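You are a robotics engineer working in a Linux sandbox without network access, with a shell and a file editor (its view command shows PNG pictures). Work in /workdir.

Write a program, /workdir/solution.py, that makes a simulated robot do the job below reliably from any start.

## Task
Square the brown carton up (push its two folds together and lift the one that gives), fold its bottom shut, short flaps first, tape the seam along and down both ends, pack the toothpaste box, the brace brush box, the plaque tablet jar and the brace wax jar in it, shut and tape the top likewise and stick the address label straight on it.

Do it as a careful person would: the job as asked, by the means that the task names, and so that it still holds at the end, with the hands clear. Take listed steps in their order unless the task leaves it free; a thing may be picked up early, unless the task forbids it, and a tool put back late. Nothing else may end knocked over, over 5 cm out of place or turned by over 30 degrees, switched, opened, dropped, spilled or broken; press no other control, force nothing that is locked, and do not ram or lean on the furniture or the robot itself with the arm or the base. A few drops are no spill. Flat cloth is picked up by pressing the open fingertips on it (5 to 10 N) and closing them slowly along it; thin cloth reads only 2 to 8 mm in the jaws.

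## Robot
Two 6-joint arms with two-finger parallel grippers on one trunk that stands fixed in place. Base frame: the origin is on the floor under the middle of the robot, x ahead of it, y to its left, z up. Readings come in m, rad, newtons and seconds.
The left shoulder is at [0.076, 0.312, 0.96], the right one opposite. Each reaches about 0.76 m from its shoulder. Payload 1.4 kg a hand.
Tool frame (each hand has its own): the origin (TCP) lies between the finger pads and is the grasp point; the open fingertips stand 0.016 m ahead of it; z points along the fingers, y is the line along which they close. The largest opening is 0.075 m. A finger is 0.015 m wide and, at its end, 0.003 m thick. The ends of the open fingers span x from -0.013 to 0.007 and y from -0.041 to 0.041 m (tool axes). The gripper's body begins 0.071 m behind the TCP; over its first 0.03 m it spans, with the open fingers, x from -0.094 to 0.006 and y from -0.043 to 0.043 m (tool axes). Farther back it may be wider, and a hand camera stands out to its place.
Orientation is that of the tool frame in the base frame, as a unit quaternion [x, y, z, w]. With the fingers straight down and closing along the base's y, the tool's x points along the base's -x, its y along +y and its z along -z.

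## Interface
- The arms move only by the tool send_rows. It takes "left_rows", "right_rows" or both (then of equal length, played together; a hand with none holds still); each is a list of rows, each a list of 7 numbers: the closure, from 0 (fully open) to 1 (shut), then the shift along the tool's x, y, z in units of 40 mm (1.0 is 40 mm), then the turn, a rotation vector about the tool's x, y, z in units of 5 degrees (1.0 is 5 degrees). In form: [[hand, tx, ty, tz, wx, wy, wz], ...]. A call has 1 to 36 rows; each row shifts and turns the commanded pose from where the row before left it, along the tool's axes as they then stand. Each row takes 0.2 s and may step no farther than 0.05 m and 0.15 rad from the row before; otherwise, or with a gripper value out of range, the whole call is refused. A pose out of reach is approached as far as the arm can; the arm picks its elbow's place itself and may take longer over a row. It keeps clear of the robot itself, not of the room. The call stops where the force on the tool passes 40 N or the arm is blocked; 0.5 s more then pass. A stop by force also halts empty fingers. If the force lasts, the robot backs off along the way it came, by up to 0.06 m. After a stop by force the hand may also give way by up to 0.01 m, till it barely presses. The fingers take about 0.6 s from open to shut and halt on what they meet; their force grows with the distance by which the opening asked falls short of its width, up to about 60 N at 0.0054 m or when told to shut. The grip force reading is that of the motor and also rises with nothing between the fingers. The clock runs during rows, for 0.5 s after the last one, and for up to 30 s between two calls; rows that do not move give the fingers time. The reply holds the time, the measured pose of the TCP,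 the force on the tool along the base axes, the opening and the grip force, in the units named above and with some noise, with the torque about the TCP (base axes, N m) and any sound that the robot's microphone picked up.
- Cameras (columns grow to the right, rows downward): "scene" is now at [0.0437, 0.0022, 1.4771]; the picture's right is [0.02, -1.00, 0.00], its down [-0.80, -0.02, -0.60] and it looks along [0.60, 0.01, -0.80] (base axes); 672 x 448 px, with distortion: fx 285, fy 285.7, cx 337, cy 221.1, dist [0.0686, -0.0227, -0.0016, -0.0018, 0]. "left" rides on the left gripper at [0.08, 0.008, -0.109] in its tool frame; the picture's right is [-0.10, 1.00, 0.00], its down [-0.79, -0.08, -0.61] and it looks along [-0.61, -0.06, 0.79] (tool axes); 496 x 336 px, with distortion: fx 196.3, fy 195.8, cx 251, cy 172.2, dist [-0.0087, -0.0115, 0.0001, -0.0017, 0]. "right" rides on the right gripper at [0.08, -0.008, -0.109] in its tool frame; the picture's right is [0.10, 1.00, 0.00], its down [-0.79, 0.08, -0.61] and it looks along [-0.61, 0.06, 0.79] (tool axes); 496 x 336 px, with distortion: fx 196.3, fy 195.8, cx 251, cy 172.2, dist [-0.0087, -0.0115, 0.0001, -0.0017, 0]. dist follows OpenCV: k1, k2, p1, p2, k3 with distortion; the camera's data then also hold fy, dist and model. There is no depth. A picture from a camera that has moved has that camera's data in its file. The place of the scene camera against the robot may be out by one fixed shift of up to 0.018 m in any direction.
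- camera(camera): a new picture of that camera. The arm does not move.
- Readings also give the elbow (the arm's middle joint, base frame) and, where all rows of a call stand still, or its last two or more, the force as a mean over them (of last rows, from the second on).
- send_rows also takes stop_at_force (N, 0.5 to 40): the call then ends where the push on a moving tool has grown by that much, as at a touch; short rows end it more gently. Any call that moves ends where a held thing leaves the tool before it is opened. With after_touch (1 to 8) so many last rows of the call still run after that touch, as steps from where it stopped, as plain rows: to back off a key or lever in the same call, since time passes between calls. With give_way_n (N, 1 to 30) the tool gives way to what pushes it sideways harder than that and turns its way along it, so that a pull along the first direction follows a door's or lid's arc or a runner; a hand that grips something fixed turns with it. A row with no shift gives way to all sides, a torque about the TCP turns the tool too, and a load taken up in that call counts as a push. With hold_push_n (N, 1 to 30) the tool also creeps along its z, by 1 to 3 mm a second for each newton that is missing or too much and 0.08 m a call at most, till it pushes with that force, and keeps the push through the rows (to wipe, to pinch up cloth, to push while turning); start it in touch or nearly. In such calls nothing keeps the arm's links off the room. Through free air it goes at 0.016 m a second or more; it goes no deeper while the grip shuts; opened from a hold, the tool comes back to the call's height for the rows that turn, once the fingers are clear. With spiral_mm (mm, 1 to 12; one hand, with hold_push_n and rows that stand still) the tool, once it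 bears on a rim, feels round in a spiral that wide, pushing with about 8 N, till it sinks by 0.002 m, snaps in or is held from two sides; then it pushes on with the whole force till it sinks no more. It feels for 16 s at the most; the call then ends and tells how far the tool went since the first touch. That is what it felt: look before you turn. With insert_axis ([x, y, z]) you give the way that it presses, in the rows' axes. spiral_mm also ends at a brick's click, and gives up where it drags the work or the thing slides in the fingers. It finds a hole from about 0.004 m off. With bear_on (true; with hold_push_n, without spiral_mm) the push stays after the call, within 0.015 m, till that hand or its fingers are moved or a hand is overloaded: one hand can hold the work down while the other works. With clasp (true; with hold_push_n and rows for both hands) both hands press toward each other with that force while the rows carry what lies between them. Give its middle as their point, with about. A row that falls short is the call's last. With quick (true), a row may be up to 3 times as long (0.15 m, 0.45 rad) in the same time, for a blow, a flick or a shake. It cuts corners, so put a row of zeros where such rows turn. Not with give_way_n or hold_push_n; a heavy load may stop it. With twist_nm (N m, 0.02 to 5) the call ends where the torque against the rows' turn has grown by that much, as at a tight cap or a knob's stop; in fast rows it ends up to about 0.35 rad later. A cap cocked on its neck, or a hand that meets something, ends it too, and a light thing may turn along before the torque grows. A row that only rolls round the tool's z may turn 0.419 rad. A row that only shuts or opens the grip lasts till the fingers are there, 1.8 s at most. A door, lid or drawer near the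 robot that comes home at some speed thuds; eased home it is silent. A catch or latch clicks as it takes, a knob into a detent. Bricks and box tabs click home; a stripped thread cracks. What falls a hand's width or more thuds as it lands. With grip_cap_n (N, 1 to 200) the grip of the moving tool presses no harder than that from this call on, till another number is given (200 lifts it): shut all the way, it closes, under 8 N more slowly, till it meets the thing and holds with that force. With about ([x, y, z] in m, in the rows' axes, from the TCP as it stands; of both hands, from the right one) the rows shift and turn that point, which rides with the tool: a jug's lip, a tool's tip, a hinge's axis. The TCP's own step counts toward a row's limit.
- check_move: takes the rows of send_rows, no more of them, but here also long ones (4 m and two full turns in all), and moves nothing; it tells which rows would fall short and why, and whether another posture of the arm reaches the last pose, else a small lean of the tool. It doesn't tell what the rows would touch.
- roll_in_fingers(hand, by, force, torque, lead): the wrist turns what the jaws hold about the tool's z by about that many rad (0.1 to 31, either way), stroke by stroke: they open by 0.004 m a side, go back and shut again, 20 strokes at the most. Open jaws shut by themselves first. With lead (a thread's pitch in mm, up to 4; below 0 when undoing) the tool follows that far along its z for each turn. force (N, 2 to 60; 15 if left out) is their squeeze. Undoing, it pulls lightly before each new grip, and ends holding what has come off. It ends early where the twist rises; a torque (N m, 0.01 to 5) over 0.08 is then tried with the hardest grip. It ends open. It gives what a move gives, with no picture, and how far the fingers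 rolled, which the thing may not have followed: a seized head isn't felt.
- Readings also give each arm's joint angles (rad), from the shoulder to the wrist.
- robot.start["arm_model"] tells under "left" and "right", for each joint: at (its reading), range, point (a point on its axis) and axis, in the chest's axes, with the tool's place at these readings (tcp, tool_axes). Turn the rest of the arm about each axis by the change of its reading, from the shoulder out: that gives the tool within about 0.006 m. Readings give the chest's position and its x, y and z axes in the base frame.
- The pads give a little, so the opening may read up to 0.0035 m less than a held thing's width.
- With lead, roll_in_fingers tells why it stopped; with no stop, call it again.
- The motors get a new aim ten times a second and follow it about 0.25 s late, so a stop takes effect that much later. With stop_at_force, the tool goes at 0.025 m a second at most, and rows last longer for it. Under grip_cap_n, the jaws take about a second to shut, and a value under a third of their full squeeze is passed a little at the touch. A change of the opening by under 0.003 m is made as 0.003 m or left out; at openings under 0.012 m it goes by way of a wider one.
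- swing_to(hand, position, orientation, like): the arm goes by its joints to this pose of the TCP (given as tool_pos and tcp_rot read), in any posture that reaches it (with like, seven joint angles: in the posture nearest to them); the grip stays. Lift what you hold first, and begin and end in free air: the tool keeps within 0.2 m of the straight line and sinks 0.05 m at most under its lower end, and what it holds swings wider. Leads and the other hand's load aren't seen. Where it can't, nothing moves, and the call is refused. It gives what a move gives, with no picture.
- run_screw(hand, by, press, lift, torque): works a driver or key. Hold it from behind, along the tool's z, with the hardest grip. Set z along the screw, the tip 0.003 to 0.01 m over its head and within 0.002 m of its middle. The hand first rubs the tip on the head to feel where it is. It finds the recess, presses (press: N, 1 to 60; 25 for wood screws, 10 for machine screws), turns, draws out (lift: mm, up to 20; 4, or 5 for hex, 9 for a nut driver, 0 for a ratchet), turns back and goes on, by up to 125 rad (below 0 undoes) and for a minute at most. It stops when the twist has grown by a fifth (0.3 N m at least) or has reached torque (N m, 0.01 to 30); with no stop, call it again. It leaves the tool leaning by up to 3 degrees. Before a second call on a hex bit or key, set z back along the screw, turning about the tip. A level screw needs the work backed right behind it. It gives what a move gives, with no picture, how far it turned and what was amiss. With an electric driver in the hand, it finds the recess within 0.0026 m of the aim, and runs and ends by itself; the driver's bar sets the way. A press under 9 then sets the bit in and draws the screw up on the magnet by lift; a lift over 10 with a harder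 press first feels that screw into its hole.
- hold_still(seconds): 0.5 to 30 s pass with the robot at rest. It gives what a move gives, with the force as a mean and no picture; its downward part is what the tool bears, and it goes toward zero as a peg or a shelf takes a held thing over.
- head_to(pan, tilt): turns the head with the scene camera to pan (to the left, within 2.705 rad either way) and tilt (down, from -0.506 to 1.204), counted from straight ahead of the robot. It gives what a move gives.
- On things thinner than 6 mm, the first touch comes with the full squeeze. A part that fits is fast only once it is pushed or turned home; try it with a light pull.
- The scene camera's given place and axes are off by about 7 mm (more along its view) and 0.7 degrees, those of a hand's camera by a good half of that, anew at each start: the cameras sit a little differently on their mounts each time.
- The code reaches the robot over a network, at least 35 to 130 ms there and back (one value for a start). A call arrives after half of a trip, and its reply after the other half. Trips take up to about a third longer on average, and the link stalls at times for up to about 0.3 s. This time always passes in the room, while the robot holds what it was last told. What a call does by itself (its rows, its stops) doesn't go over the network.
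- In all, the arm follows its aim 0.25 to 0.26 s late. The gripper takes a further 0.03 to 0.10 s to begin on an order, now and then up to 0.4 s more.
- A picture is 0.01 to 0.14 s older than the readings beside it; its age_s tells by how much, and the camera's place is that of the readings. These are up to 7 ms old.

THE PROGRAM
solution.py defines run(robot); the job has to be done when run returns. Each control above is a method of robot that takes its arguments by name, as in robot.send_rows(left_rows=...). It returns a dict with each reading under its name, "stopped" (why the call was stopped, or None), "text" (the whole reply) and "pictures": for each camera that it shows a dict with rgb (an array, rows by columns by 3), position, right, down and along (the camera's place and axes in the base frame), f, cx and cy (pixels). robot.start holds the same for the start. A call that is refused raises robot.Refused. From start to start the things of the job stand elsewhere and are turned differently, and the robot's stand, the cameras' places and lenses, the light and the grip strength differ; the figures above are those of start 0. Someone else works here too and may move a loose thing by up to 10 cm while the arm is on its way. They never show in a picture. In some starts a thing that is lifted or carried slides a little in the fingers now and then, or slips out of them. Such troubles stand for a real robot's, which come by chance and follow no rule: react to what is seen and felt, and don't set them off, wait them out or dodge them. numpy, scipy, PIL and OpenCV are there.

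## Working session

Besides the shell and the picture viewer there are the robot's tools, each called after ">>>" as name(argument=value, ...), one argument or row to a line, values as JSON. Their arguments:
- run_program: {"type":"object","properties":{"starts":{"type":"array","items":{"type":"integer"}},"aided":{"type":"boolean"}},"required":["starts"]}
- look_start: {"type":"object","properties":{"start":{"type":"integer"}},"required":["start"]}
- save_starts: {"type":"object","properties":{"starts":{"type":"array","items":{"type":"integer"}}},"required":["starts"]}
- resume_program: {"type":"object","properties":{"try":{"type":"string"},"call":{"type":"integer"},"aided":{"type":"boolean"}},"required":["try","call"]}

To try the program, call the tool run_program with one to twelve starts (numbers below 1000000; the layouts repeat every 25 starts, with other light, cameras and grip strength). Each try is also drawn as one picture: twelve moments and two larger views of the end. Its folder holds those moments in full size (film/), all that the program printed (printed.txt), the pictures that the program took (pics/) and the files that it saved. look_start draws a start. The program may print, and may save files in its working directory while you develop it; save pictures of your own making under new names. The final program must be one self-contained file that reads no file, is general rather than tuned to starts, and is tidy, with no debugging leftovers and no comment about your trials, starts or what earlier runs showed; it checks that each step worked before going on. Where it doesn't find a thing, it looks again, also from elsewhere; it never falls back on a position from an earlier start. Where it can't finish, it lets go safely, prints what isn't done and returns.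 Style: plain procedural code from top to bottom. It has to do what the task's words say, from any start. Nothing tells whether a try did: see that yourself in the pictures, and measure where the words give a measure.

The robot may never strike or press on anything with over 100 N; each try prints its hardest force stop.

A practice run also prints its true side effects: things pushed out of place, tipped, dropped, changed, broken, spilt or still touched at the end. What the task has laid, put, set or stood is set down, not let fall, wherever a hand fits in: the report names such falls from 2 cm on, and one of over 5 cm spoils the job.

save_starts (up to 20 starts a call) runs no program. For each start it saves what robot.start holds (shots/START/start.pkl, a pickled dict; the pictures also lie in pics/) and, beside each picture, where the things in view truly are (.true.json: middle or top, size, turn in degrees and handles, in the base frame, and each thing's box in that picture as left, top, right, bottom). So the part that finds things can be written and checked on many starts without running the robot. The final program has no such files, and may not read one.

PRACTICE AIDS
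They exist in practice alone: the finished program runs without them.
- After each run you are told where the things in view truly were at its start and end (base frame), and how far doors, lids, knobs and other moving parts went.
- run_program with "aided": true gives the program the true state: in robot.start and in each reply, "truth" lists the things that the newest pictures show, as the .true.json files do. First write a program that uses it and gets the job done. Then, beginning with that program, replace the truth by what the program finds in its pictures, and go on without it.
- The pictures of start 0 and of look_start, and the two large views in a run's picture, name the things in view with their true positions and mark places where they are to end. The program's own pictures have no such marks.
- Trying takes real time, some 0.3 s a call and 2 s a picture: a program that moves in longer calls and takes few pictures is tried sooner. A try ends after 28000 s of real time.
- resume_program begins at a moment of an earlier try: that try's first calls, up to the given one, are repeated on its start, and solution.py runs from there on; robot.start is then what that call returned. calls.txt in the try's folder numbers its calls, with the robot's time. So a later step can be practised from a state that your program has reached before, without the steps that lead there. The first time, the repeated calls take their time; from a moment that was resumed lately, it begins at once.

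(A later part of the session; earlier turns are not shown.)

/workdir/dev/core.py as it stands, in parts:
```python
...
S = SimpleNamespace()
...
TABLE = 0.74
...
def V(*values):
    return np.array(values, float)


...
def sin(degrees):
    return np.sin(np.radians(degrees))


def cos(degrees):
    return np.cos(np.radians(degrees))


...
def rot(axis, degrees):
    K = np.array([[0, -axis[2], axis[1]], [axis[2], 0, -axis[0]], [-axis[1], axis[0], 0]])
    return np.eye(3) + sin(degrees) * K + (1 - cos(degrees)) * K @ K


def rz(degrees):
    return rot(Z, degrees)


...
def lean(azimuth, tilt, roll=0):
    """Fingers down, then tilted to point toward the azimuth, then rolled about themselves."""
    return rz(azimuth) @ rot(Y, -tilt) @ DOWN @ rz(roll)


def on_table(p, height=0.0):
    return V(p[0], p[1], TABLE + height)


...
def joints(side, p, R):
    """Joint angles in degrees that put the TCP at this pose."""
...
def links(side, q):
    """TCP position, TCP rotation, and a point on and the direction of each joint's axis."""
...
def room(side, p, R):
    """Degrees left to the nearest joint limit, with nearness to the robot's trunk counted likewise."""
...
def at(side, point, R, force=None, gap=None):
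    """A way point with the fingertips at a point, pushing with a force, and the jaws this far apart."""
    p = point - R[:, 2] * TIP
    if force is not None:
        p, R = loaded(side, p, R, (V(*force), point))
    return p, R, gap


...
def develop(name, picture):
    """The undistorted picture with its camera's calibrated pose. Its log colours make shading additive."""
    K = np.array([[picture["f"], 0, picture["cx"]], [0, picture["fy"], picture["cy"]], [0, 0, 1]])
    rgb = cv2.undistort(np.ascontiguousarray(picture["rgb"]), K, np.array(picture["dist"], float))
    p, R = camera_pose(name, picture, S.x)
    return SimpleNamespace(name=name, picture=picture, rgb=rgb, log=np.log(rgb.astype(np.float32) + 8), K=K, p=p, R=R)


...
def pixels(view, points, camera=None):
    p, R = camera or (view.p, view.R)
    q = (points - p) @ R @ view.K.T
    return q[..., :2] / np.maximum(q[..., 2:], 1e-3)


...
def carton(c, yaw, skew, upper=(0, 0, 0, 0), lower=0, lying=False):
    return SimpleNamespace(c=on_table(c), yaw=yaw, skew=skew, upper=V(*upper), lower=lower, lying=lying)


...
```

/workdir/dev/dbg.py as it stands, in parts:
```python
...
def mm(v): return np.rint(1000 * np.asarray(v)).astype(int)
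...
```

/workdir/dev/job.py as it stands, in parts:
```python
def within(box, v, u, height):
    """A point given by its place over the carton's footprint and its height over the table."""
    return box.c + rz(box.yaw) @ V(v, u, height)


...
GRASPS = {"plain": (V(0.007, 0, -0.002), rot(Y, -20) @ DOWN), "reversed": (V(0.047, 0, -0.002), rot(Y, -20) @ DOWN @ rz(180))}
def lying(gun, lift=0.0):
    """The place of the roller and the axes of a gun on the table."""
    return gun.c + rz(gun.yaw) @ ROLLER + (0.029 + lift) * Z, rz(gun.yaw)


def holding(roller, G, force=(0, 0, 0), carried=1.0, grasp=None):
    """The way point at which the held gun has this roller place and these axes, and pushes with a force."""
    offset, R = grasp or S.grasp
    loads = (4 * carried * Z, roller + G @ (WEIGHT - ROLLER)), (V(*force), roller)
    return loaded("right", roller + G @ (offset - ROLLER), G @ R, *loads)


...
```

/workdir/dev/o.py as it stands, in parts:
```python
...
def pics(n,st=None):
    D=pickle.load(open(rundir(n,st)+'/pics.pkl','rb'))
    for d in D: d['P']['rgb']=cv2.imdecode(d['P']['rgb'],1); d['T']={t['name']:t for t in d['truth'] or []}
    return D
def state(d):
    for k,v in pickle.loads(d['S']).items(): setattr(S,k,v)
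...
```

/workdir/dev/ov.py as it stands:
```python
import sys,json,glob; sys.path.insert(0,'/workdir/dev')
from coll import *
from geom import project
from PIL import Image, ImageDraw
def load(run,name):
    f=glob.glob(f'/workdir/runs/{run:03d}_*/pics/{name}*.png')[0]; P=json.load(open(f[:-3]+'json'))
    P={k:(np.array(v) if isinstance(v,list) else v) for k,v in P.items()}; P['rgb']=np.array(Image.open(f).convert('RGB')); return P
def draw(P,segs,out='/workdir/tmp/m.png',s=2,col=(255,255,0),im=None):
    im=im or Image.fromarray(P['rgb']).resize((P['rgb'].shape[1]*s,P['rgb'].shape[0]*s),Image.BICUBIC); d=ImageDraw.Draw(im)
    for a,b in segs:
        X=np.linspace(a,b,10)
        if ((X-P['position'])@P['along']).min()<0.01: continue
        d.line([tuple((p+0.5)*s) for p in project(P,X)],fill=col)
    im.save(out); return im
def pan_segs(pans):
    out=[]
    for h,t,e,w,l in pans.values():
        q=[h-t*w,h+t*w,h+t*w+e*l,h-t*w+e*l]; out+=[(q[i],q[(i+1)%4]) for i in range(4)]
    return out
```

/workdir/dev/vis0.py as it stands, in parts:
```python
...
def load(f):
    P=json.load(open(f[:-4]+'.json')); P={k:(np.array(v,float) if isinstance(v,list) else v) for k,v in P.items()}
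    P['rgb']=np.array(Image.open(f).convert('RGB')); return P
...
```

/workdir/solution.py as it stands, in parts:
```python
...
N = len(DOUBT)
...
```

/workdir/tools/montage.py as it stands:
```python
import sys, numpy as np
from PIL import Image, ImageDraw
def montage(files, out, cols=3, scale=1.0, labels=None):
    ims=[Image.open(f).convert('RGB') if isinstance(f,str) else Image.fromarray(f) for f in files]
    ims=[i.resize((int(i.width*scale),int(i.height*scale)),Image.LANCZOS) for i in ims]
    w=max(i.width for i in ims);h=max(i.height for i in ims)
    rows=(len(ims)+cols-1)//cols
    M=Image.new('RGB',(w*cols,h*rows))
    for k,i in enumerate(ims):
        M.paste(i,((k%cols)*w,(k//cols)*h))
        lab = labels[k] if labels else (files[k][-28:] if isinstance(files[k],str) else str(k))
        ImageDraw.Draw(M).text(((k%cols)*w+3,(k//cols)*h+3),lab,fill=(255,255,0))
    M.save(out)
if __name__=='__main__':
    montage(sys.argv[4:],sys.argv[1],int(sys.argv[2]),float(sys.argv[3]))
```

```bash
cd /workdir
for r in 043 044 045 046; do echo "== $r"; sed -n '/^def main/,$p' runs/${r}_start1/solution.py | head -40; cat runs/${r}_start1/printed.txt | cut -c1-150 | head -30; done; grep -n -A12 "^def gunframe" dev/lib0.py
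```

```text
== 043
def main(robot):
    begin(robot); S.log=[]
    c=V(0.414,-0.003,TABLE); yaw=44; zc=0.9135
    RL=seam_R(yaw); U=lambda v,u,z: V(c[0],c[1],zc)+rz(yaw)@V(v,u,z); RR=stroke_R(yaw,180,50,0,-90)
    cfg={"left":(0,RL,0.04),"right":(180,RR,-0.04)}
    def pose(s, a, r, F=0, off=0.005, up=0):
        az, R, sd = cfg[s]; p, n = flap_pt(c, yaw, az, 0.07, zc, a, sd, r, off)
        return at(s, p + V(0,0,up), R, -n*F, 1)
    go(right=[pose("right",75,0.05,5),pose("right",90,0.045,9,0.0)],left=[pose("left",75,0.05,5),pose("left",90,0.045,9,0.0)],dp=0.005); tr("both down")
    go(right=[pose("right",70,0.04,0,0.01),pose("right",50,0.04,0,0.02),pose("right",50,0.04,0,0.04,0.04)],left=[pose("left",70,0.04,0,0.01),pose("left",50,0.04,0,0.02),pose("left",50,0.04,0,0.04,0.04)],dp=0.01)
    swing(**REST); tr("free")
    g,gy=gun_now(); take_gun(g,gy,False)
    g2=V(0.35,-0.385,0.769)+rz(75)@V(0.045,0.018,0); lay_gun(g2,75)
    p,R=S.cmd["right"]; g,gy=gun_now(); print(g,gy)
    take_gun(g,gy,True)
    c,yaw=box_truth(); print(c,yaw); S.c=c; S.yaw=yaw
    gun_go([(S.gun[0]+V(0.02,-0.02,0.05),S.gun[1]),(U(-0.02,-0.2,-0.06),gunframe(yaw+90,0)),(U(0,-0.15,-0.05),gunframe(yaw+90,0))]); gun_state(c,yaw,zc,"up"); print(gun_truth()); carton_truth()
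    RL=seam_R(yaw,35); gL=0.2
    swing(left=at("left",U(0,0.06,0.09),RL,g=gL)); pic("left")
    go(left=at("left",U(0,0.06,0.04),RL),dp=0.015)
    for z,F in ((0.025,2),(0.012,8),(0.004,16)):
        go(left=at("left",U(0,0.06,z),RL,(0,0,-F)),dp=0.005); tr(f"straddle {np.round(1000*rz(yaw).T@(tipat('left')-U(0,0,0)))}")
    pic("left"); pic("right")

def run(robot):
    try: main(robot)
    finally: dump()
[123] both down [ 0  1 11][ 0  1 11] BBF=90 FBF=90 FTF=5 LBF=90 LW=88 RBF=90 RW=88 |[362 -50 861] -46 90
[126] free [2 2 1][ 1 -1  0] FBF=49 LBF=89 LW=88 |[364 -47 861] -46 90
[130] grip | r p=[ 0.379 -0.314  0.769] e=[0 0 2] r=[-0.6 -0.6 -0.2] F=[-1.2 -0.2 -0.6] w=0.0218
[ 0.345 -0.337  0.769] 78.0
[139] grip | r p=[ 0.352 -0.383  0.77 ] e=[-1  1  3] r=[-0.3 -0.2 -0.1] F=[-1.   0.3  0.5] w=0.0218
[0.416 0.003 0.74 ] 44.0
[142] up vuz=[   0 -147  -52] b=0 F=[1.  0.3 0.5] w=0.0218 
{'name': 'red tape gun', 'centre': [0.56, -0.136, 0.999], 'size': [0.307, 0.125, 0.058], 'yaw': 158.0, 'tilt': 90, 'foot_top_z': [0.845, 1.153], 'hand
[143]  BBF=49 FBF=49 LBF=89 RBF=88 RW=88 |[364 -47 861] -46 90
[148] straddle [ 0. 59. 35.] [-1  1  4][ 2  1 -4] BBF=54 FBF=69 LBF=89 LW=88 RBF=89 RW=88 |[365 -46 861] -46 90
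[150] straddle [ 3. 60. 19.] [ 1 -1  9][ 1  0 -4] BBF=72 FBF=85 LBF=90 LW=88 RBF=89 |[364 -46 861] -46 90
[152] straddle [ 0. 63. 11.] [-1  2 19][ 0  0 -4] BBF=83 FBF=90 LBF=90 LW=88 RBF=90 |[364 -46 861] -46 90
== 044
def main(robot):
    begin(robot); S.log=[]
    c=S.c; yaw=S.yaw; zc=0.9135; B=rz(yaw); U=lambda v,u,z: V(c[0],c[1],zc)+B@V(v,u,z)
    RL=seam_R(yaw,35)
    go(left=at("left",U(-0.012,0.065,0.04),RL),dp=0.015)
    go(left=[at("left",U(-0.012,0.065,z),RL,(0,0,-F)) for z,F in ((0.025,2),(0.012,8),(0.004,16))],dp=0.005); tr(f"straddle {np.round(1000*B.T@(tipat('left')-U(0,0,0)))}")
    v=-0.007; r=0.0125; e=-0.102
    G=lambda b: gunframe(yaw+90,b)
    def st(tag,rr): gun_state(c,yaw,zc,tag); print("    ",{k:x for k,x in rr.items() if k in ("sound","sounds")} or "", end=""); txt(rr)
    st("near",gun_go((U(v,e-r-0.006,-0.05),G(-8)),dp=0.01))
    st("press",gun_go([(U(v,e-r+0.003,-0.05),G(-8)),(U(v,e-r,-0.05),G(-8),B@V(0,5,0))],dp=0.004)); tr(); pic("right")
    st("up",gun_go((U(v,e-r,-0.005),G(-8),B@V(0,4,1.5)),dp=0.005)); tr(); pic("left")
    arc=[(U(v,e-r*np.cos(a),r*np.sin(a)),G(0),B@V(0,4*np.cos(a)+1.5*np.sin(a),-5*np.sin(a)+1.5*np.cos(a))) for a in np.radians([0,30,60,90])]
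    st("edge",gun_go(arc,dp=0.005)); tr(); pic("left")
    for u in (-0.06,-0.02):
        st("top",gun_go((U(v,u,r),G(0),B@V(0,1.5,-6)),dp=0.006)); tr(); pic("left")
    print([k for k in S.truth if "carton" not in k]); print(S.truth["red tape gun"])

def run(robot):
    try: main(robot)
    finally: dump()
[148] straddle [-11.  67.  11.] [ 0  1 19][ 0  1 -3] BBF=85 FBF=90 FTF=2 LBF=90 LW=87 RBF=90 |[364 -47 861] -46 90
[149] near vuz=[  -7 -118  -51] b=-8 F=[0.2 0.1 1.1] w=0.0218 
        TXT: 
[150] press vuz=[  -8 -109  -51] b=-9 F=[-1.1 -4.3  0. ] w=0.0218 
        TXT: 
[151]  [ 0  0 20][ 2 -4 -4] BBF=85 FBF=90 LBF=90 LW=87 RBF=90 RW=87 |[364 -47 861] -46 90
[153] up vuz=[  -4 -110   -2] b=-8 F=[-0.8 -4.  -1.6] w=0.0218 
        TXT: heard: rip, rip
[154]  [ 0  1 19][ 2 -3 -6] BBF=85 FBF=90 FTF=2 LBF=90 LW=87 RBF=90 |[364 -47 862] -46 90
[156] edge vuz=[ -28 -110  -14] b=1 F=[-0.4 -2.4  0. ] w=0.0218 
        TXT: heard: rip
[157]  [ 1  2 18][ 1 -2 -4] BBF=86 FBF=90 FTF=3 LBF=90 LW=88 RBF=90 |[363 -48 861] -46 90
[159] top vuz=[ -34 -104  -21] b=5 F=[ 0.4 -6.6  0.4] w=0.0218 
        TXT: 
[160]  [ 0  1 19][ 5 -4 -4] BBF=86 FBF=90 FTF=3 LBF=90 LW=88 RBF=90 |[362 -47 862] -46 90
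[162] top vuz=[-33 -90 -16] b=9 F=[ 0.1 -8.1  0.1] w=0.0218 
        TXT: 
[163]  [-2  4 22][ 6 -6 -4] BBF=86 FBF=90 FTF=3 LBF=90 LW=88 RBF=90 |[356 -41 869] -46 90
['toothpaste box', 'brace brush box', 'plaque tablet jar', 'brace wax jar', 'address label', 'red tape gun']
{'name': 'red tape gun', 'centre': [0.491, -0.102, 1.041], 'size': [0.307, 0.125, 0.058], 'yaw': -77.0, 'tilt': 84, 'foot_top_z': [0.875, 1.206], 'han
== 045
def main(robot):
    begin(robot); S.log=[]
    c=S.c; yaw=S.yaw; zc=0.9135; B=rz(yaw); U=lambda v,u,z: V(c[0],c[1],zc)+B@V(v,u,z)
    v=-0.005; r=0.0125; e=-0.098
    G=lambda b: gunframe(yaw+90,b)
    def st(tag,rr): gun_state(c,yaw,zc,tag+" "+"".join(l for l in rr["text"].split("\n") if "heard" in l))
    st("edge",gun_go([(U(v,e-r,0.008),G(-6),B@V(0,2,2)),(U(v,e-0.005,0.022),G(-3),B@V(0,1,1)),(U(v,e+0.012,0.022),G(0),B@V(0,1,0))],dp=0.005)); tr()
    st("down",gun_go([(U(v,e+0.012,0.014),G(0),B@V(0,1,0)),(U(v,e+0.012,0.016),G(0),B@V(0,1,-6))],dp=0.004)); tr(); pic("left")
    for u in (-0.05,-0.015):
        st("top",gun_go((U(v,u,0.016),G(0),B@V(0,1.5,-6)),dp=0.006)); tr(); pic("left")
    print(S.truth["red tape gun"])
    RL=seam_R(yaw,35)
    go(left=[at("left",U(-0.012,0.065,z),RL,(0,0,-F)) for z,F in ((0.008,8),(0.012,0),(0.05,0))],dp=0.008); tr("left off"); pic("left")
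    go(left=at("left",U(0,0.16,0.09),RL)); tr("left away"); pic("left")

def run(robot):
    try: main(robot)
    finally: dump()
[155] edge  vuz=[ -4 -71  23] b=-2 F=[ 2.6 -1.9  2. ] w=0.0218 
[156]  [ 1  1 18][ 3  0 -2] BBF=85 FBF=90 FTF=2 LBF=90 LW=87 RBF=90 |[364 -47 861] -46 90
[157] down heard: rip vuz=[ -9 -70  15] b=-2 F=[-0.9  0.8  4.7] w=0.0218 
[158]  [ 0  1 17][-1  0  1] BBF=90 FBF=90 FTF=3 LBF=90 LW=87 RBF=90 |[363 -48 861] -46 90
[160] top heard: rip vuz=[ -6 -34  16] b=-2 F=[ 0.8 -1.3  6. ] w=0.0218 
[161]  [ 1  1 19][2 0 2] BBF=90 FBF=90 FTF=3 LBF=90 LW=87 RBF=90 |[363 -48 861] -46 90
[163] top heard: rip vuz=[-6  1 17] b=-2 F=[ 0.5 -1.8  6.3] w=0.0218 
[164]  [ 0  1 19][ 2 -1  2] BBF=90 FBF=90 FTF=3 LBF=90 LW=87 RBF=90 |[363 -48 861] -46 90
{'name': 'red tape gun', 'centre': [0.459, -0.039, 1.067], 'size': [0.307, 0.125, 0.058], 'yaw': -176.0, 'tilt': 90, 'foot_top_z': [0.913, 1.221], 'ha
[167] left off [ 0 -1  0][1 0 2] BBF=90 FBF=90 LBF=90 LW=87 RBF=90 RW=87 |[363 -48 861] -46 90
[170] left away [1 0 1][0 0 2] BBF=90 FBF=90 LBF=90 LW=87 RBF=90 RW=87 |[363 -48 861] -46 90
== 046
def main(robot):
    begin(robot); S.log=[]
    c=S.c; yaw=S.yaw; zc=0.9135; B=rz(yaw); U=lambda v,u,z: V(c[0],c[1],zc)+B@V(v,u,z)
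    v=-0.005; r=0.0125; e=0.105
    G=lambda b: gunframe(yaw+90,b)
    def st(tag,rr): gun_state(c,yaw,zc,tag+" "+"".join(l for l in rr["text"].split("\n") if "heard" in l))
    p,R=peek(V(0.44,0.28,0.96),V(0.36,0.06,0.84),"left",[1,0,0]); print(margin("left",p,R))
    p,R=max(((peek(V(0.42,0.30,0.95),V(0.36,0.06,0.84),"left",rz(a)@V(1,0,0.3))) for a in range(0,360,30)),key=lambda x:margin("left",*x)[0]); print(margin("left",p,R))
    swing(left=(p,R,0)); pic("left")
    st("top",gun_go([(U(v,0.0,0.016),G(0),B@V(0,0,-6)),(U(v,0.085,0.016),G(35),B@V(0,0,-5))],dp=0.006,dr=0.05)); tr(); pic("left")
    st("edge",gun_go([(U(v,0.095,0.012),G(40),B@V(0,0,-2)),(U(v,e+0.008,0.008),G(42)),(U(v,e+r,-0.005),G(42))],dp=0.004)); tr(); pic("left")
    st("down",gun_go([(U(v,e+r-0.002,-0.03),G(42))],dp=0.004)); tr(); pic("left")
    st("down",gun_go([(U(v,e+r-0.004,-0.055),G(42))],dp=0.004)); tr(); pic("left")
    for b in (32,22,10):
        st("cut",gun_go([(U(v,e+r+(42-b)*0.0004,-0.055),G(b))],dp=0.004,dr=0.04)); tr(); pic("left")
    st("away",gun_go([(U(v,e+r+0.06,-0.055),G(10))],dp=0.006,dr=0.04)); tr(); pic("left")

def run(robot):
    try: main(robot)
    finally: dump()
(np.float64(-13.041962933034048), 'J4')
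(np.float64(11.363630186463435), 'J4')
[174] top heard: rip, rip, rip vuz=[-8 83 14] b=36 F=[-0.6 -0.5  3.7] w=0.0218 
[175]  [0 0 2][ 0 -1  0] BBF=90 FBF=90 LBF=90 LW=87 |[365 -47 861] -46 90
[177] edge  vuz=[ -3 120  -1] b=42 F=[ 0.4 -0.3  0.1] w=0.0218 
[178]  [-1 -1  1][ 0  0 -4] BBF=90 FBF=90 LBF=90 LW=87 |[370 -53 861] -45 90
[180] down  vuz=[ -3 119 -27] b=42 F=[-0.4  1.   0.5] w=0.0218 
[181]  [ 0 -1  1][-1  0 -4] BBF=90 FBF=90 LBF=90 LW=87 |[370 -53 861] -45 90
[183] down  vuz=[ -3 119 -52] b=42 F=[-0.9  0.5  0.3] w=0.0218 
[184]  [0 0 1][-1  0 -4] BBF=90 FBF=90 LBF=90 LW=87 |[370 -53 861] -45 90
[186] cut  vuz=[ -3 126 -57] b=32 F=[1.2 0.8 0.8] w=0.0218 
[187]  [ 0 -1  2][ 0  1 -3] BBF=90 FBF=90 LBF=90 LW=87 |[370 -53 861] -45 90
[189] cut  vuz=[  1 134 -53] b=22 F=[0.6 0.5 0.1] w=0.0218 
[190]  [ 0 -1  0][ 0  1 -4] BBF=90 FBF=90 LW=87 RBF=90 |[371 -54 861] -45 90
[192] cut heard: snap vuz=[  1 138 -51] b=10 F=[2.7 1.7 1.3] w=0.0218 
[193]  [ 0 -2  1][ 1  3 -3] BBF=90 FBF=90 LW=87 RBF=90 |[385 -68 861] -44 90
[195] away  vuz=[ -3 179 -55] b=10 F=[-2.5 -1.4 -1.6] w=0.0218 
[196]  [ 0 -1  0][-1 -3 -6] BBF=90 FBF=90 LW=87 |[385 -68 861] -44 90
223:def gunframe(psi,beta):
224-    t=rz(psi)@V(1,0,0); z=V(0,0,1); b=np.radians(beta)
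225-    X=-z*np.cos(b)-t*np.sin(b); Y=-t*np.cos(b)+z*np.sin(b)
226-    return np.column_stack([X,Y,np.cross(X,Y)])
227-COM = V(0.02,-0.002,-0.004); ROLLER = V(0.141,-0.05,0); WG = 4.0
228-def gun_cmd(o, Gf, F=None, w=1.0, side="right"):
229-    """o: roller centre; S.gp/S.gR = tool in gun frame"""
230-    p = o + Gf @ (S.gp - ROLLER); R = Gf @ S.gR
231-    loads = [(V(0,0,WG*w), o + Gf @ (COM - ROLLER))] + ([(V(*F), o)] if F is not None else [])
232-    return loaded(side, p, R, *loads)
233-def gun_at(side="right"):
234-    p, R = meas(side); Gf = R @ S.gR.T
235-    return p + Gf @ (ROLLER - S.gp), Gf
```

```bash
cd /workdir && cat dev/sph.py dev/coll.py dev/geom.py
```

```text
import sys; sys.path.insert(0,'/workdir/dev')
from ov import *
exec(open('/workdir/dev/steps.py').read())
def hand_balls(w):
    b=[(x,s*(w/2+y),z,r) for s in (1,-1) for x,y,z,r in ((-0.002,0.002,0.011,0.006),(-0.007,0.004,-0.006,0.012),(-0.016,0.006,-0.03,0.02),(-0.012,0.01,-0.055,0.018),(-0.042,0.01,-0.053,0.02),(-0.072,0.012,-0.066,0.018))]
    b+=[(x,y,-0.08,0.02) for x in (-0.076,-0.044,-0.012) for y in (-0.028,0.028)]
    b+=[(-0.044,0,z,0.033) for z in (-0.105,-0.135,-0.165,-0.19)]+[(0.09,0,-0.118,0.022),(0.015,0,-0.125,0.012),(0.045,0,-0.125,0.012)]
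    return np.array(b)
def placed(b,p,R): return np.c_[p+b[:,:3]@R.T,b[:,3]]
def arm_balls(side,p,R,w=0):
    j2,j3,j4,wr=arm(side,p,R)[1]
    L=[np.r_[a+(b-a)*f,r] for a,b,n,r in ((j2,j3,6,0.05),(j3,j4,6,0.045),(j4,wr,2,0.045)) for f in np.linspace(0,1,n)]
    return np.vstack([placed(hand_balls(w),p,R),L])
GUN=np.array([(x,-0.018,0,0.015) for x in np.arange(-0.143,-0.02,0.02)]+[(0.03+0.027*np.cos(a),0.012+0.027*np.sin(a),0,0.03) for a in np.arange(6)*np.pi/3]+[(0.141,-0.05,z,0.015) for z in (-0.016,0.012)]+[(0.11,-0.035,z,0.02) for z in (-0.012,0.008)]+[(0.08,-0.02,z,0.022) for z in (-0.01,0.008)])
def gap(A,B): return (np.linalg.norm(A[:,None,:3]-B[None,:,:3],axis=2)-A[:,None,3]-B[None,:,3]).min()
POLE=np.array([(0,0,z,0.04) for z in np.arange(0.9,1.45,0.04)])
import sys; sys.path.insert(0,'/workdir/dev')
from off import *
from geom import hand_parts, edges
import functools
@functools.lru_cache(None)
def cloud(w,side):
    E=edges(hand_parts(w,side)); P=[]
    for a,b in E:
        n=int(np.linalg.norm(b-a)/0.006)+1; P+= [a+(b-a)*k/n for k in range(n+1)]
    return np.unique(np.round(P,4),axis=0)
def panels(c,yaw,zc,ang):
    """ang: fold angles dict L,R,N,F ; panel=(origin,e1,e2,half1,len2)"""
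    out={}
    for k,az,half,w in (("L",90,0.1,0.067),("R",270,0.1,0.067),("N",180,0.07,0.098),("F",0,0.07,0.098)):
        o=rz(yaw+az)@V(1,0,0); t=rz(90)@o; h=V(c[0],c[1],zc)+o*half; a=np.radians(ang.get(k,0))
        out[k]=(h,t,-o*np.sin(a)+V(0,0,np.cos(a)),w,0.07); out["w"+k]=(h,t,V(0,0,-1),w+0.003,zc-0.74)
    return out
def dist(P,pan):
    h,t,e,w,l=pan; d=P-h; a=np.clip(d@t,-w,w); b=np.clip(d@e,0,l)
    return np.linalg.norm(d-np.outer(a,t)-np.outer(b,e),axis=1)
def world(side,pt,R,w=0.0):
    C=cloud(w,side); p,_=tip(pt,R); return p+C@R.T, C
def clearance(side,pt,R,pans,active=(),w=0.0,near=0.03):
    P,C=world(side,pt,R,w); best=(1,"")
    for k,pan in pans.items():
        Q=P[C[:,2]<0.016-near] if k in active else P
        best=min(best,(dist(Q,pan).min(),k))
    return best
from scipy.spatial import cKDTree
def hh(A,B): return cKDTree(A[::2]).query(B[::2])[0].min()
def stroke_R(yaw, az, ln, sd, roll): return rz(yaw + az + 180) @ rot([1,0,0], sd) @ rot([0,1,0], -ln) @ DOWN @ rz(roll)
def flap_pt(c, yaw, az, half, zc, a, side=0, r=0.05, off=0.005):
    a = np.radians(a); out = rz(yaw + az) @ V(1,0,0); n = out*np.cos(a) + V(0,0,np.sin(a)); e = -out*np.sin(a) + V(0,0,np.cos(a))
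    return V(c[0], c[1], zc) + out*half + rz(yaw + az) @ V(0, side, 0) + e*r + n*off
import numpy as np, cv2
from scipy.spatial.transform import Rotation as Rot
def project(P, X):
    X=np.atleast_2d(X); C=np.array([P["right"],P["down"],P["along"]])
    q=(X-P["position"])@C.T; x,y=q[:,0]/q[:,2],q[:,1]/q[:,2]
    k1,k2,p1,p2,k3=P["dist"]; r=x*x+y*y; s=1+k1*r+k2*r*r+k3*r**3
    return np.c_[P["cx"]+P["f"]*(x*s+2*p1*x*y+p2*(r+2*x*x)),P["cy"]+P["fy"]*(y*s+p1*(r+2*y*y)+2*p2*x*y)]
def rect(z,x0,x1,y0,y1): return [(x0,y0,z),(x1,y0,z),(x1,y1,z),(x0,y1,z)]
def ring(z,cx,r,n=10): return [(cx+r*np.cos(a),r*np.sin(a),z) for a in np.linspace(0,2*np.pi,n,endpoint=False)]
def hand_parts(w,side):
    """list of lofts (lists of rings) in tool frame"""
    parts=[]
    for s in (1,-1):
        parts.append([rect(z,x0,x1,s*(w/2),s*(w/2+t)) for z,x0,x1,t in [(0.016,-0.008,0.005,0.003),(-0.005,-0.02,0.006,0.007),(-0.03,-0.04,0.006,0.017),(-0.05,-0.065,0.006,0.025),(-0.058,-0.088,0.006,0.026),(-0.072,-0.088,0.006,0.026)]])
    parts.append([rect(z,-0.094,0.006,-0.046,0.046) for z in (-0.066,-0.09)])
    parts.append([ring(z,-0.044,0.03) for z in (-0.09,-0.13,-0.17,-0.2)])
    s=1 if side=="left" else -1
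    parts.append([rect(z,0.075,0.105,0.008*s-0.013,0.008*s+0.013) for z in (-0.102,-0.135)])
    parts.append([[(x,0.008*s*f+a,-0.125+b) for a,b in((-.004,-.004),(.004,-.004),(.004,.004),(-.004,.004))] for x,f in((-0.015,0),(0.08,1))])
    return [np.array(p) for p in parts]
def edges(parts):
    E=[]
    for L in parts:
        for r in L: E+=[(r[i],r[(i+1)%len(r)]) for i in range(len(r))]
        for a,b in zip(L[:-1],L[1:]): E+=list(zip(a,b))
    return np.array(E)
```

```bash
cd /workdir && cat dev/starts.py; ls shots | tr '\n' ' '; python3 - <<'EOF'
import json,glob,numpy as np
for st in range(20):
    T={}
    for f in glob.glob(f'/workdir/shots/{st}/pics/*scene*.true.json'):
        d=json.load(open(f)); d=d['things'] if isinstance(d,dict) and 'things' in d else d
        for t in d: T.setdefault(t['name'],t)
    g=lambda n:(np.round(T[n].get('centre'),3)[:2].tolist(),T[n]['yaw']) if n in T else None
    print(st,g('white goods tray'),g('red tape gun'),g('label feeder'),[k for k in T if 'carton' not in k and k not in('white goods tray','red tape gun','label feeder','address label','toothpaste box','brace brush box','plaque tablet jar','brace wax jar')])
EOF
```

```text
import json,glob,numpy as np
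def truth(n):
    out={}
    for f in sorted(glob.glob(f'/workdir/shots/{n}/pics/*.true.json')):
        d=json.load(open(f))
        for t in (d if isinstance(d,list) else d.get('things',d)): out[t['name']]=t
    return out
0 1 10 11 12 13 14 15 16 17 18 19 2 3 4 5 6 7 8 9 0 None None None ['folded teal t-shirt']
1 ([0.461, 0.251], -91.0) ([0.463, -0.299], 2.0) ([0.483, -0.479], -99.0) ['folded teal t-shirt']
2 None None None ['folded teal t-shirt']
3 None None None ['folded teal t-shirt']
4 None ([0.573, -0.198], -5.0) None ['folded teal t-shirt']
5 None ([0.502, -0.303], -2.0) None ['folded teal t-shirt']
6 ([0.46, 0.29], -90.0) ([0.473, -0.28], 4.0) ([0.541, -0.434], -87.0) ['folded teal t-shirt']
7 None ([0.545, -0.209], 3.0) None ['folded teal t-shirt']
8 ([0.51, 0.29], -90.0) None None ['folded teal t-shirt']
9 ([0.41, 0.24], -90.0) None None ['folded teal t-shirt']
10 None ([0.502, -0.26], 6.0) None ['folded teal t-shirt']
11 None ([0.454, -0.288], 7.0) None ['folded teal t-shirt']
12 None ([0.47, -0.32], -1.0) ([0.44, -0.469], -92.0) ['folded teal t-shirt']
13 None None None ['folded teal t-shirt']
14 None None None ['folded teal t-shirt']
15 ([0.51, 0.24], -90.0) ([0.518, -0.315], 4.0) ([0.463, -0.487], -92.0) ['folded teal t-shirt']
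16 ([0.41, 0.24], -90.0) None None ['folded teal t-shirt']
17 None None None ['folded teal t-shirt']
18 None None None ['folded teal t-shirt']
19 None ([0.393, -0.344], -2.0) ([0.441, -0.492], -92.0) ['folded teal t-shirt']
```

```bash
cd /workdir && cat > tmp/t.py <<'EOF'
exec(open('/workdir/dev/o.py').read())
DISCS=np.array([(-0.065,0,0.05),(0,0,0.04),(0.06,0,0.035),(0.122,0.03,0.058),(0.19,-0.01,0.03),(0.233,-0.032,0.02)])
def outside(points,c,yaw,half):
    return np.linalg.norm(np.maximum(abs((points-c)@rz(yaw))[...,:2]-half,0),axis=-1)
G=[]
for x in np.arange(0.2,0.66,0.02):
  for y in np.arange(-0.62,-0.05,0.02):
    for yaw in list(range(-140,-29,10))+list(range(30,141,10)):
        g=SimpleNamespace(c=on_table(V(x,y)),yaw=yaw)
        r=min(room('right',*holding(*lying(g,l),carried=0,grasp=GRASPS[w])) for w in GRASPS for l in (0,0.1))
        if r>2: G.append((x,y,yaw,r))
G=np.array(G); np.save('/workdir/tmp/G.npy',G); print(len(G),G.min(0),G.max(0))
P=np.array([on_table(g[:2])+np.c_[DISCS[:,:2],np.zeros(6)]@rz(g[2]).T for g in G])
for tx in (0.41,0.46,0.51,0.56):
  for ty in (0.19,0.26,0.34):
    out=[]
    for fx in (-0.1,-0.05,0,0.04,0.08):
        c=on_table(V(0.455,min(ty-0.25,0.02))); f=on_table(V(tx+fx-0.01,ty-0.72))
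        clear=np.minimum(outside(P,c,56,V(0.075,0.105)),outside(P,f,0,V(0.075,0.064)))-DISCS[:,2]
        edge=np.minimum(P[:,3,0]-(tx-0.2)-0.05,np.minimum(P[:,5,0]-(tx-0.2),(tx+0.18-P[...,0]-DISCS[:,2]).min(1)))
        edge=np.minimum(edge,P[:,3,1]-(ty-0.82)-0.05)
        sc=np.minimum(np.minimum(clear.min(1),edge),np.minimum(G[:,3]/400,0.04)); k=sc.argmax()
        out.append(f"{sc[k]*1000:3.0f}({G[k,0]:.2f},{G[k,1]:.2f},{G[k,2]:.0f})")
    print(tx,ty,*out)
EOF
time python3 tmp/t.py
```

```text
4815 [   0.2     -0.62  -140.       2.036] [  0.58   -0.06  140.     32.689]
0.41 0.19  40(0.28,-0.18,-60)  40(0.28,-0.18,-60)  40(0.28,-0.18,-60)  40(0.26,-0.26,-80)  40(0.26,-0.32,-80)
0.41 0.26  40(0.30,-0.16,-50)  40(0.30,-0.12,-50)  40(0.30,-0.12,-50)  40(0.28,-0.38,60)  40(0.26,-0.24,-80)
0.41 0.34  40(0.32,-0.14,-40)  40(0.34,-0.14,-40)  32(0.28,-0.06,-50)  38(0.28,-0.32,60)  40(0.28,-0.38,60)
0.46 0.19  40(0.28,-0.18,-60)  40(0.28,-0.18,-60)  40(0.28,-0.18,-60)  40(0.28,-0.20,-60)  40(0.28,-0.26,-60)
0.46 0.26  40(0.30,-0.12,-50)  40(0.30,-0.12,-50)  40(0.30,-0.12,-50)  40(0.28,-0.12,-60)  40(0.28,-0.26,-60)
0.46 0.34  40(0.34,-0.14,-40)  32(0.28,-0.06,-50)  32(0.28,-0.06,-50)  36(0.32,-0.34,60)  40(0.28,-0.18,-60)
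0.51 0.19  40(0.30,-0.20,-50)  40(0.30,-0.20,-50)  40(0.30,-0.20,-50)  40(0.30,-0.22,-50)  40(0.30,-0.22,-50)
0.51 0.26  40(0.30,-0.12,-50)  40(0.30,-0.12,-50)  40(0.30,-0.12,-50)  40(0.30,-0.14,-50)  40(0.30,-0.22,-50)
0.51 0.34  40(0.54,-0.26,-80)  24(0.30,-0.12,-30)  24(0.30,-0.12,-30)  35(0.36,-0.36,60)  40(0.30,-0.22,-50)
0.56 0.19  31(0.34,-0.20,-50)  31(0.34,-0.20,-50)  39(0.40,-0.44,50)  40(0.40,-0.50,50)  40(0.38,-0.50,40)
0.56 0.26  39(0.34,-0.14,-40)  39(0.34,-0.14,-40)  39(0.34,-0.14,-40)  40(0.42,-0.40,60)  40(0.36,-0.18,-50)
0.56 0.34  24(0.56,-0.24,-70)  22(0.32,-0.10,-40)  22(0.32,-0.10,-40)  36(0.36,-0.16,-60)  40(0.36,-0.18,-50)
real	1m10.933s
user	1m9.508s
sys	0m0.162s
```

```bash
cd /workdir && python3 - <<'EOF'
s=open('tmp/t.py').read()
a=s.index('G=[]'); b=s.index('P=np.array')
s=s[:a]+"G=np.load('/workdir/tmp/G.npy')\n"+s[b:]
s=s.replace("outside(P,c,56,V(0.075,0.105))","np.minimum(outside(P,c,0,V(0,0))-0.127,outside(P,c-0.05*X,0,V(0.12,0.105)))")
s+='''
az=np.degrees(np.arctan2(G[:,1]+0.3,G[:,0]-0.06)); d=G[:,2]-az
for lo in range(-130,130,10):
    k=(d>=lo)&(d<lo+10)
    if k.any(): print(lo,k.sum(),G[k,3].max().round(),np.median(G[k,3]).round(),end=' | ')
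'''
open('tmp/t2.py','w').write(s)
EOF
python3 tmp/t2.py
```

```text
0.41 0.19  40(0.44,-0.34,-80)  22(0.44,-0.32,-70)  32(0.28,-0.40,50)  40(0.28,-0.46,60)  40(0.26,-0.32,-80)
0.41 0.26  40(0.40,-0.26,-70)  31(0.40,-0.24,-60)  27(0.26,-0.36,60)  40(0.28,-0.38,60)  40(0.28,-0.46,60)
0.41 0.34  40(0.44,-0.26,-80)  20(0.48,-0.28,-90)  15(0.26,-0.32,60)  31(0.28,-0.36,70)  40(0.28,-0.38,60)
0.46 0.19  40(0.48,-0.36,-80)  26(0.30,-0.40,40)  40(0.30,-0.42,50)  40(0.30,-0.50,50)  40(0.30,-0.52,50)
0.46 0.26  40(0.46,-0.28,-70)  25(0.28,-0.34,50)  37(0.30,-0.38,50)  40(0.30,-0.42,50)  40(0.28,-0.26,-60)
0.46 0.34  35(0.50,-0.26,-90)  15(0.56,-0.30,90)  25(0.28,-0.34,50)  32(0.30,-0.36,50)  40(0.30,-0.38,50)
0.51 0.19  40(0.54,-0.36,-80)  29(0.32,-0.42,40)  40(0.36,-0.42,50)  40(0.34,-0.48,40)  40(0.34,-0.50,40)
0.51 0.26  40(0.52,-0.28,-70)  22(0.54,-0.28,-70)  34(0.36,-0.36,60)  40(0.38,-0.38,60)  40(0.32,-0.26,-60)
0.51 0.34  40(0.54,-0.26,-80)  13(0.56,-0.24,-80)  15(0.32,-0.36,50)  35(0.36,-0.36,60)  40(0.32,-0.26,-60)
0.56 0.19  26(0.54,-0.32,-70)  25(0.38,-0.40,50)  39(0.40,-0.44,50)  40(0.40,-0.50,50)  40(0.38,-0.50,40)
0.56 0.26  39(0.56,-0.26,-70)  23(0.56,-0.24,-60)  28(0.42,-0.34,60)  40(0.42,-0.40,60)  40(0.40,-0.46,50)
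0.56 0.34  24(0.56,-0.24,-70)  12(0.56,-0.22,-60)  21(0.40,-0.32,60)  30(0.42,-0.36,60)  40(0.40,-0.26,-80)
-120 114 6.0 4.0 | -110 376 16.0 10.0 | -100 435 27.0 19.0 | -90 464 33.0 26.0 | -80 472 30.0 19.0 | -70 467 20.0 10.0 | -60 99 12.0 4.0 | 50 105 12.0 4.0 | 60 427 21.0 10.0 | 70 449 30.0 19.0 | 80 454 33.0 26.0 | 90 440 26.0 19.0 | 100 404 16.0 10.0 | 110 109 6.0 3.0 | 
```

```bash
cd /workdir && sed -i "s|^G=np.load('/workdir/tmp/G.npy')|G=np.load('/workdir/tmp/G.npy'); G=G[G[:,2]>0]|" tmp/t2.py && python3 tmp/t2.py | head -12; cat > tmp/t3.py <<'EOF'
exec(open('/workdir/dev/o.py').read())
import json
for st in range(20):
    d=pickle.load(open(f'/workdir/shots/{st}/start.pkl','rb')); P=d['pictures']['scene']; v=develop('scene',P)
    T={t['name']:t for f in glob.glob(f'/workdir/shots/{st}/pics/*.true.json') for t in json.load(open(f))}
    g=lambda n:(np.round(T[n].get('centre'),2)[:2].tolist(),T[n]['yaw']) if n in T else None
    print(st,g('white goods tray'),g('red tape gun'),g('label feeder'),g('address label'),g('brace wax jar'))
EOF
python3 tmp/t3.py
```

```text
0.41 0.19  24(0.46,-0.48,80)  19(0.50,-0.44,90)  32(0.28,-0.40,50)  40(0.28,-0.46,60)  40(0.28,-0.48,60)
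0.41 0.26  33(0.50,-0.40,90)  25(0.50,-0.42,90)  27(0.26,-0.36,60)  40(0.28,-0.38,60)  40(0.28,-0.46,60)
0.41 0.34  37(0.50,-0.38,90)  19(0.50,-0.36,90)  15(0.26,-0.32,60)  31(0.28,-0.36,70)  40(0.28,-0.38,60)
0.46 0.19  28(0.52,-0.42,80)  26(0.30,-0.40,40)  40(0.30,-0.42,50)  40(0.30,-0.50,50)  40(0.30,-0.52,50)
0.46 0.26  30(0.52,-0.38,90)  25(0.28,-0.34,50)  37(0.30,-0.38,50)  40(0.30,-0.42,50)  40(0.30,-0.46,50)
0.46 0.34  29(0.52,-0.36,90)  15(0.56,-0.30,90)  25(0.28,-0.34,50)  32(0.30,-0.36,50)  40(0.30,-0.38,50)
0.51 0.19  15(0.56,-0.36,80)  29(0.32,-0.42,40)  40(0.36,-0.42,50)  40(0.34,-0.48,40)  40(0.34,-0.50,40)
0.51 0.26  25(0.56,-0.32,80)  15(0.32,-0.38,50)  34(0.36,-0.36,60)  40(0.38,-0.38,60)  40(0.36,-0.46,50)
0.51 0.34  24(0.56,-0.32,80)  -5(0.30,-0.36,50)  15(0.32,-0.36,50)  35(0.36,-0.36,60)  40(0.38,-0.38,60)
0.56 0.19  16(0.56,-0.34,60)  25(0.38,-0.40,50)  39(0.40,-0.44,50)  40(0.40,-0.50,50)  40(0.38,-0.50,40)
0.56 0.26  16(0.58,-0.26,70)  16(0.58,-0.26,70)  28(0.42,-0.34,60)  40(0.42,-0.40,60)  40(0.40,-0.46,50)
0.56 0.34   6(0.54,-0.50,50)   5(0.38,-0.32,60)  21(0.40,-0.32,60)  30(0.42,-0.36,60)  40(0.42,-0.40,60)Traceback (most recent call last):
  File "/workdir/tmp/t3.py", line 5, in <module>
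    T={t['name']:t for f in glob.glob(f'/workdir/shots/{st}/pics/*.true.json') for t in json.load(open(f))}
       ~^^^^^^^^
TypeError: string indices must be integers, not 'str'
```

```bash
cd /workdir && cat > tmp/t3.py <<'EOF'
exec(open('/workdir/dev/o.py').read())
ims=[]
for st in (9,19,12,0,15,17):
    D=pics(63,st); d=[d for d in D if d['name']=='scene'][0]; state(d); v=develop('scene',d['P'])
    im=v.rgb.copy(); T=d['T']; tx,ty=T['white goods tray']['centre'][:2]; print(st,tx,ty,T['label feeder']['centre'],T['red tape gun']['centre'])
    for x in np.arange(0.5,0.86,0.05):
        uv=pixels(v,np.array([[x,y,TABLE] for y in (-0.45,0.3)])); cv2.line(im,tuple(uv[0].astype(int)),tuple(uv[1].astype(int)),(255,0,0) if abs(x-0.6)<0.01 else (0,0,255),1)
    ims.append(im[40:300,120:560])
montage(ims,'/workdir/tmp/m.png',3,1.0)
EOF
python3 tmp/t3.py
```

```text
9 0.41 0.24 [0.454, -0.473, 0.777] [0.41, -0.312, 0.769]
19 0.41 0.24 [0.441, -0.492, 0.777] [0.393, -0.344, 0.769]
12 0.46 0.24 [0.44, -0.469, 0.777] [0.47, -0.32, 0.769]
0 0.51 0.24 [0.535, -0.471, 0.777] [0.508, -0.292, 0.769]
15 0.51 0.24 [0.463, -0.487, 0.777] [0.518, -0.315, 0.769]
17 0.46 0.19 [0.428, -0.528, 0.777] [0.475, -0.371, 0.769]
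```

View /workdir/tmp/m.png

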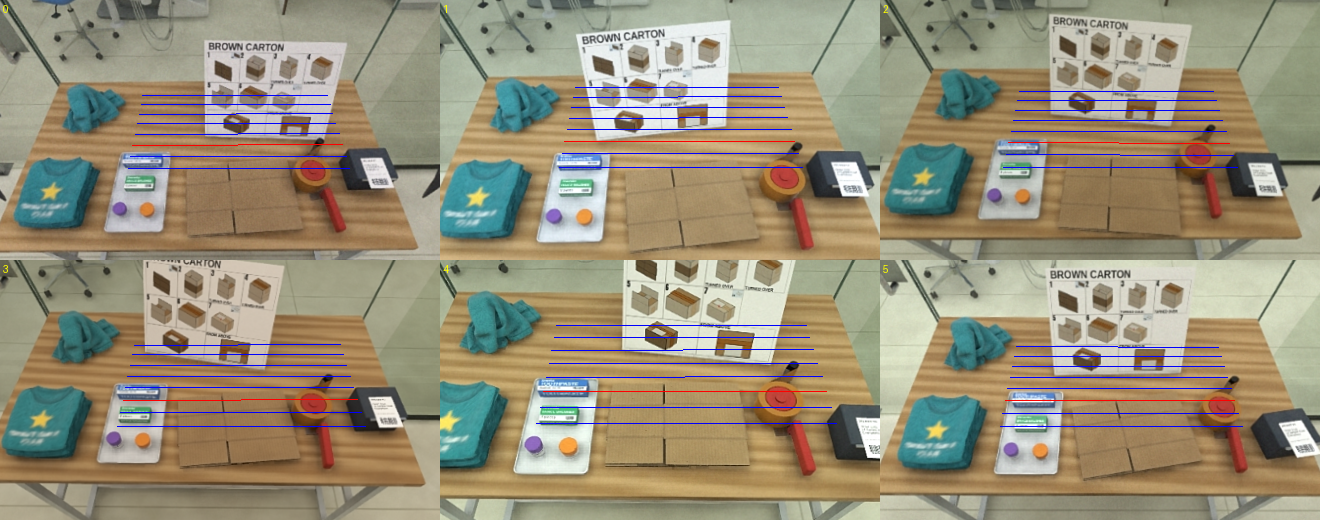

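```bash
cd /workdir && cat > dev/balls.py <<'EOF'
"""offline sphere model; exec after o.py"""
def hand_balls(w):
    b=[(x,s*(w/2+y),z,r) for s in (1,-1) for x,y,z,r in ((-0.002,0.002,0.011,0.006),(-0.007,0.004,-0.006,0.012),(-0.016,0.006,-0.03,0.02),(-0.012,0.01,-0.055,0.018),(-0.042,0.01,-0.053,0.02),(-0.072,0.012,-0.066,0.018))]
    b+=[(x,y,-0.08,0.02) for x in (-0.076,-0.044,-0.012) for y in (-0.028,0.028)]
    b+=[(-0.044,0,z,0.033) for z in (-0.105,-0.135,-0.165,-0.19)]+[(0.09,0,-0.118,0.022),(0.015,0,-0.125,0.012),(0.045,0,-0.125,0.012)]
    return np.array(b)
def placed(b,p,R): return np.c_[p+b[:,:3]@R.T,b[:,3]]
def arm_balls(side,p,R,w=0):
    j2,j3,j4,wr=links(side,joints(side,p,R))[2][1:5]
    L=[np.r_[a+(b-a)*f,r] for a,b,n,r in ((j2,j3,6,0.05),(j3,j4,6,0.045),(j4,wr,2,0.045)) for f in np.linspace(0,1,n)]
    return np.vstack([placed(hand_balls(w or 0),p,R),L])
GUNB=np.array([(x,-0.018,0,0.015) for x in np.arange(-0.143,-0.02,0.02)]+[(0.03+0.027*np.cos(a),0.012+0.027*np.sin(a),0,0.03) for a in np.arange(6)*np.pi/3]+[(0.141,-0.05,z,0.015) for z in (-0.016,0.012)]+[(0.11,-0.035,z,0.02) for z in (-0.012,0.008)]+[(0.08,-0.02,z,0.022) for z in (-0.01,0.008)])-V(0.141,-0.05,0,0)
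def apart(A,B): return (np.linalg.norm(A[:,None,:3]-B[None,:,:3],axis=2)-A[:,None,3]-B[None,:,3]).min()
POLE=np.array([(0,0,z,0.04) for z in np.arange(0.9,1.45,0.04)])
def from_box(A,box,h,half=(0.0735,0.1035)):
    q=(A[:,:3]-box.c-h/2*Z)@rz(box.yaw); return (np.linalg.norm(np.maximum(abs(q)-V(*half,h/2),0),axis=1)-A[:,3]).min()
EOF
cat > tmp/t.py <<'EOF'
exec(open('/workdir/dev/o.py').read()); exec(open('/workdir/dev/balls.py').read())
def upright(yaw,b): return rz(yaw)@rot(X,-b)@np.array([[0,0,-1],[0,-1,0],[-1,0,0.]])
print(upright(0,30).round(2), np.linalg.det(upright(0,30)))
S.grasp=GRASPS['reversed']
for top in (0.1745,0.108):
 for c in ((0.44,-0.06),(0.44,0.02),(0.46,-0.06),(0.46,0.02)):
  for yaw in (50,55,60):
    box=carton(V(*c),yaw,90); P=lambda v,u,z: within(box,v,u,top+z)
    path=[(-0.14,-0.055,-8),(-0.115,0.02,-5),(-0.02,0.013,0),(0.09,0.013,50),(0.116,-0.01,55),(0.116,-0.065,55),(0.125,-0.065,30),(0.16,-0.04,30)]
    ps=[(P(0,u,z),upright(yaw,b)) for u,z,b in path]; hs=[holding(*p) for p in ps]
    rooms=[round(room('right',*h)) for h in hs]
    RB=[np.vstack([arm_balls('right',*h,0.022),placed(GUNB,*p)]) for h,p in zip(hs,ps)]
    st=at('left',P(0,0.065,0),lean(yaw-90,35)); ho=at('left',P(0.05,-0.02,0),lean(-100,60,0))
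    print(top,c,yaw,rooms,'pole',mm(min(apart(b,POLE) for b in RB)),'str',round(room('left',*st[:2])),mm(apart(arm_balls('left',*st[:2],0.07),RB[2])),'hold',round(room('left',*ho[:2])),mm([apart(arm_balls('left',*ho[:2]),b) for b in RB[3:]]))
EOF
python3 tmp/t.py
```

```text
[[ 0.    0.   -1.  ]
 [-0.5  -0.87  0.  ]
 [-0.87  0.5   0.  ]] 1.0
0.1745 (0.44, -0.06) 50 [38, 42, 56, 45, 38, 38, 48, 53] pole 8 str 48 68 hold 31 [30 19 32 51 35]
0.1745 (0.44, -0.06) 55 [34, 38, 51, 49, 42, 39, 43, 50] pole -2 str 47 68 hold 31 [56 48 56 68 59]
0.1745 (0.44, -0.06) 60 [31, 31, 45, 44, 39, 32, 39, 45] pole 0 str 47 68 hold 31 [74 77 83 74 84]
0.1745 (0.44, 0.02) 50 [47, 47, 67, 43, 36, 36, 55, 50] pole 2 str 48 68 hold 27 [ -8 -25 -17  17  -6]
0.1745 (0.44, 0.02) 55 [43, 39, 62, 47, 41, 41, 59, 55] pole -2 str 47 68 hold 27 [14 -2  5 35 19]
0.1745 (0.44, 0.02) 60 [38, 29, 56, 53, 45, 45, 54, 60] pole -5 str 47 68 hold 27 [37 26 27 55 41]
0.1745 (0.46, -0.06) 50 [38, 42, 56, 48, 41, 41, 49, 56] pole 24 str 58 68 hold 27 [28 14 26 45 33]
0.1745 (0.46, -0.06) 55 [34, 33, 50, 50, 45, 40, 45, 51] pole 18 str 52 68 hold 29 [52 42 51 67 56]
0.1745 (0.46, -0.06) 60 [27, 20, 44, 45, 40, 32, 40, 46] pole 19 str 47 68 hold 30 [74 72 78 74 80]
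0.1745 (0.46, 0.02) 50 [47, 40, 62, 45, 39, 39, 57, 53] pole 16 str 58 68 hold 22 [-10 -27 -25   7  -9]
0.1745 (0.46, 0.02) 55 [40, 30, 59, 50, 43, 43, 61, 58] pole 12 str 52 68 hold 21 [15  0 -3 27 15]
0.1745 (0.46, 0.02) 60 [27, 17, 55, 56, 48, 47, 55, 61] pole 11 str 47 68 hold 22 [39 25 23 48 39]
0.108 (0.44, -0.06) 50 [38, 42, 56, 45, 38, 12, 30, 42] pole 8 str 48 68 hold 31 [39 30 59 63 46]
0.108 (0.44, -0.06) 55 [34, 38, 51, 38, 38, 12, 30, 39] pole -1 str 42 68 hold 31 [62 55 77 68 67]
0.108 (0.44, -0.06) 60 [31, 34, 45, 33, 31, 12, 28, 33] pole 0 str 37 68 hold 31 [ 74  83 100  74  90]
0.108 (0.44, 0.02) 50 [47, 52, 68, 43, 36, 13, 31, 43] pole 3 str 48 68 hold 28 [ -5 -15  13  35   0]
0.108 (0.44, 0.02) 55 [43, 47, 62, 47, 41, 13, 31, 43] pole -1 str 42 68 hold 28 [17  2 24 49 21]
0.108 (0.44, 0.02) 60 [39, 43, 56, 50, 41, 13, 31, 43] pole -5 str 37 68 hold 28 [38 26 44 66 44]
0.108 (0.46, -0.06) 50 [38, 42, 56, 46, 40, 14, 35, 42] pole 24 str 58 68 hold 30 [34 26 51 56 36]
0.108 (0.46, -0.06) 55 [34, 38, 50, 39, 38, 13, 35, 40] pole 19 str 52 68 hold 30 [57 50 72 68 60]
0.108 (0.46, -0.06) 60 [31, 34, 44, 34, 31, 14, 30, 34] pole 19 str 47 68 hold 30 [74 77 96 74 85]
0.108 (0.46, 0.02) 50 [47, 51, 66, 45, 39, 14, 34, 44] pole 15 str 57 68 hold 28 [-14 -24  11  29  -6]
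0.108 (0.46, 0.02) 55 [42, 47, 60, 50, 42, 14, 35, 44] pole 13 str 52 68 hold 28 [10 -2 23 43 14]
0.108 (0.46, 0.02) 60 [38, 40, 55, 51, 42, 14, 36, 44] pole 11 str 47 68 hold 28 [35 25 40 60 37]
```

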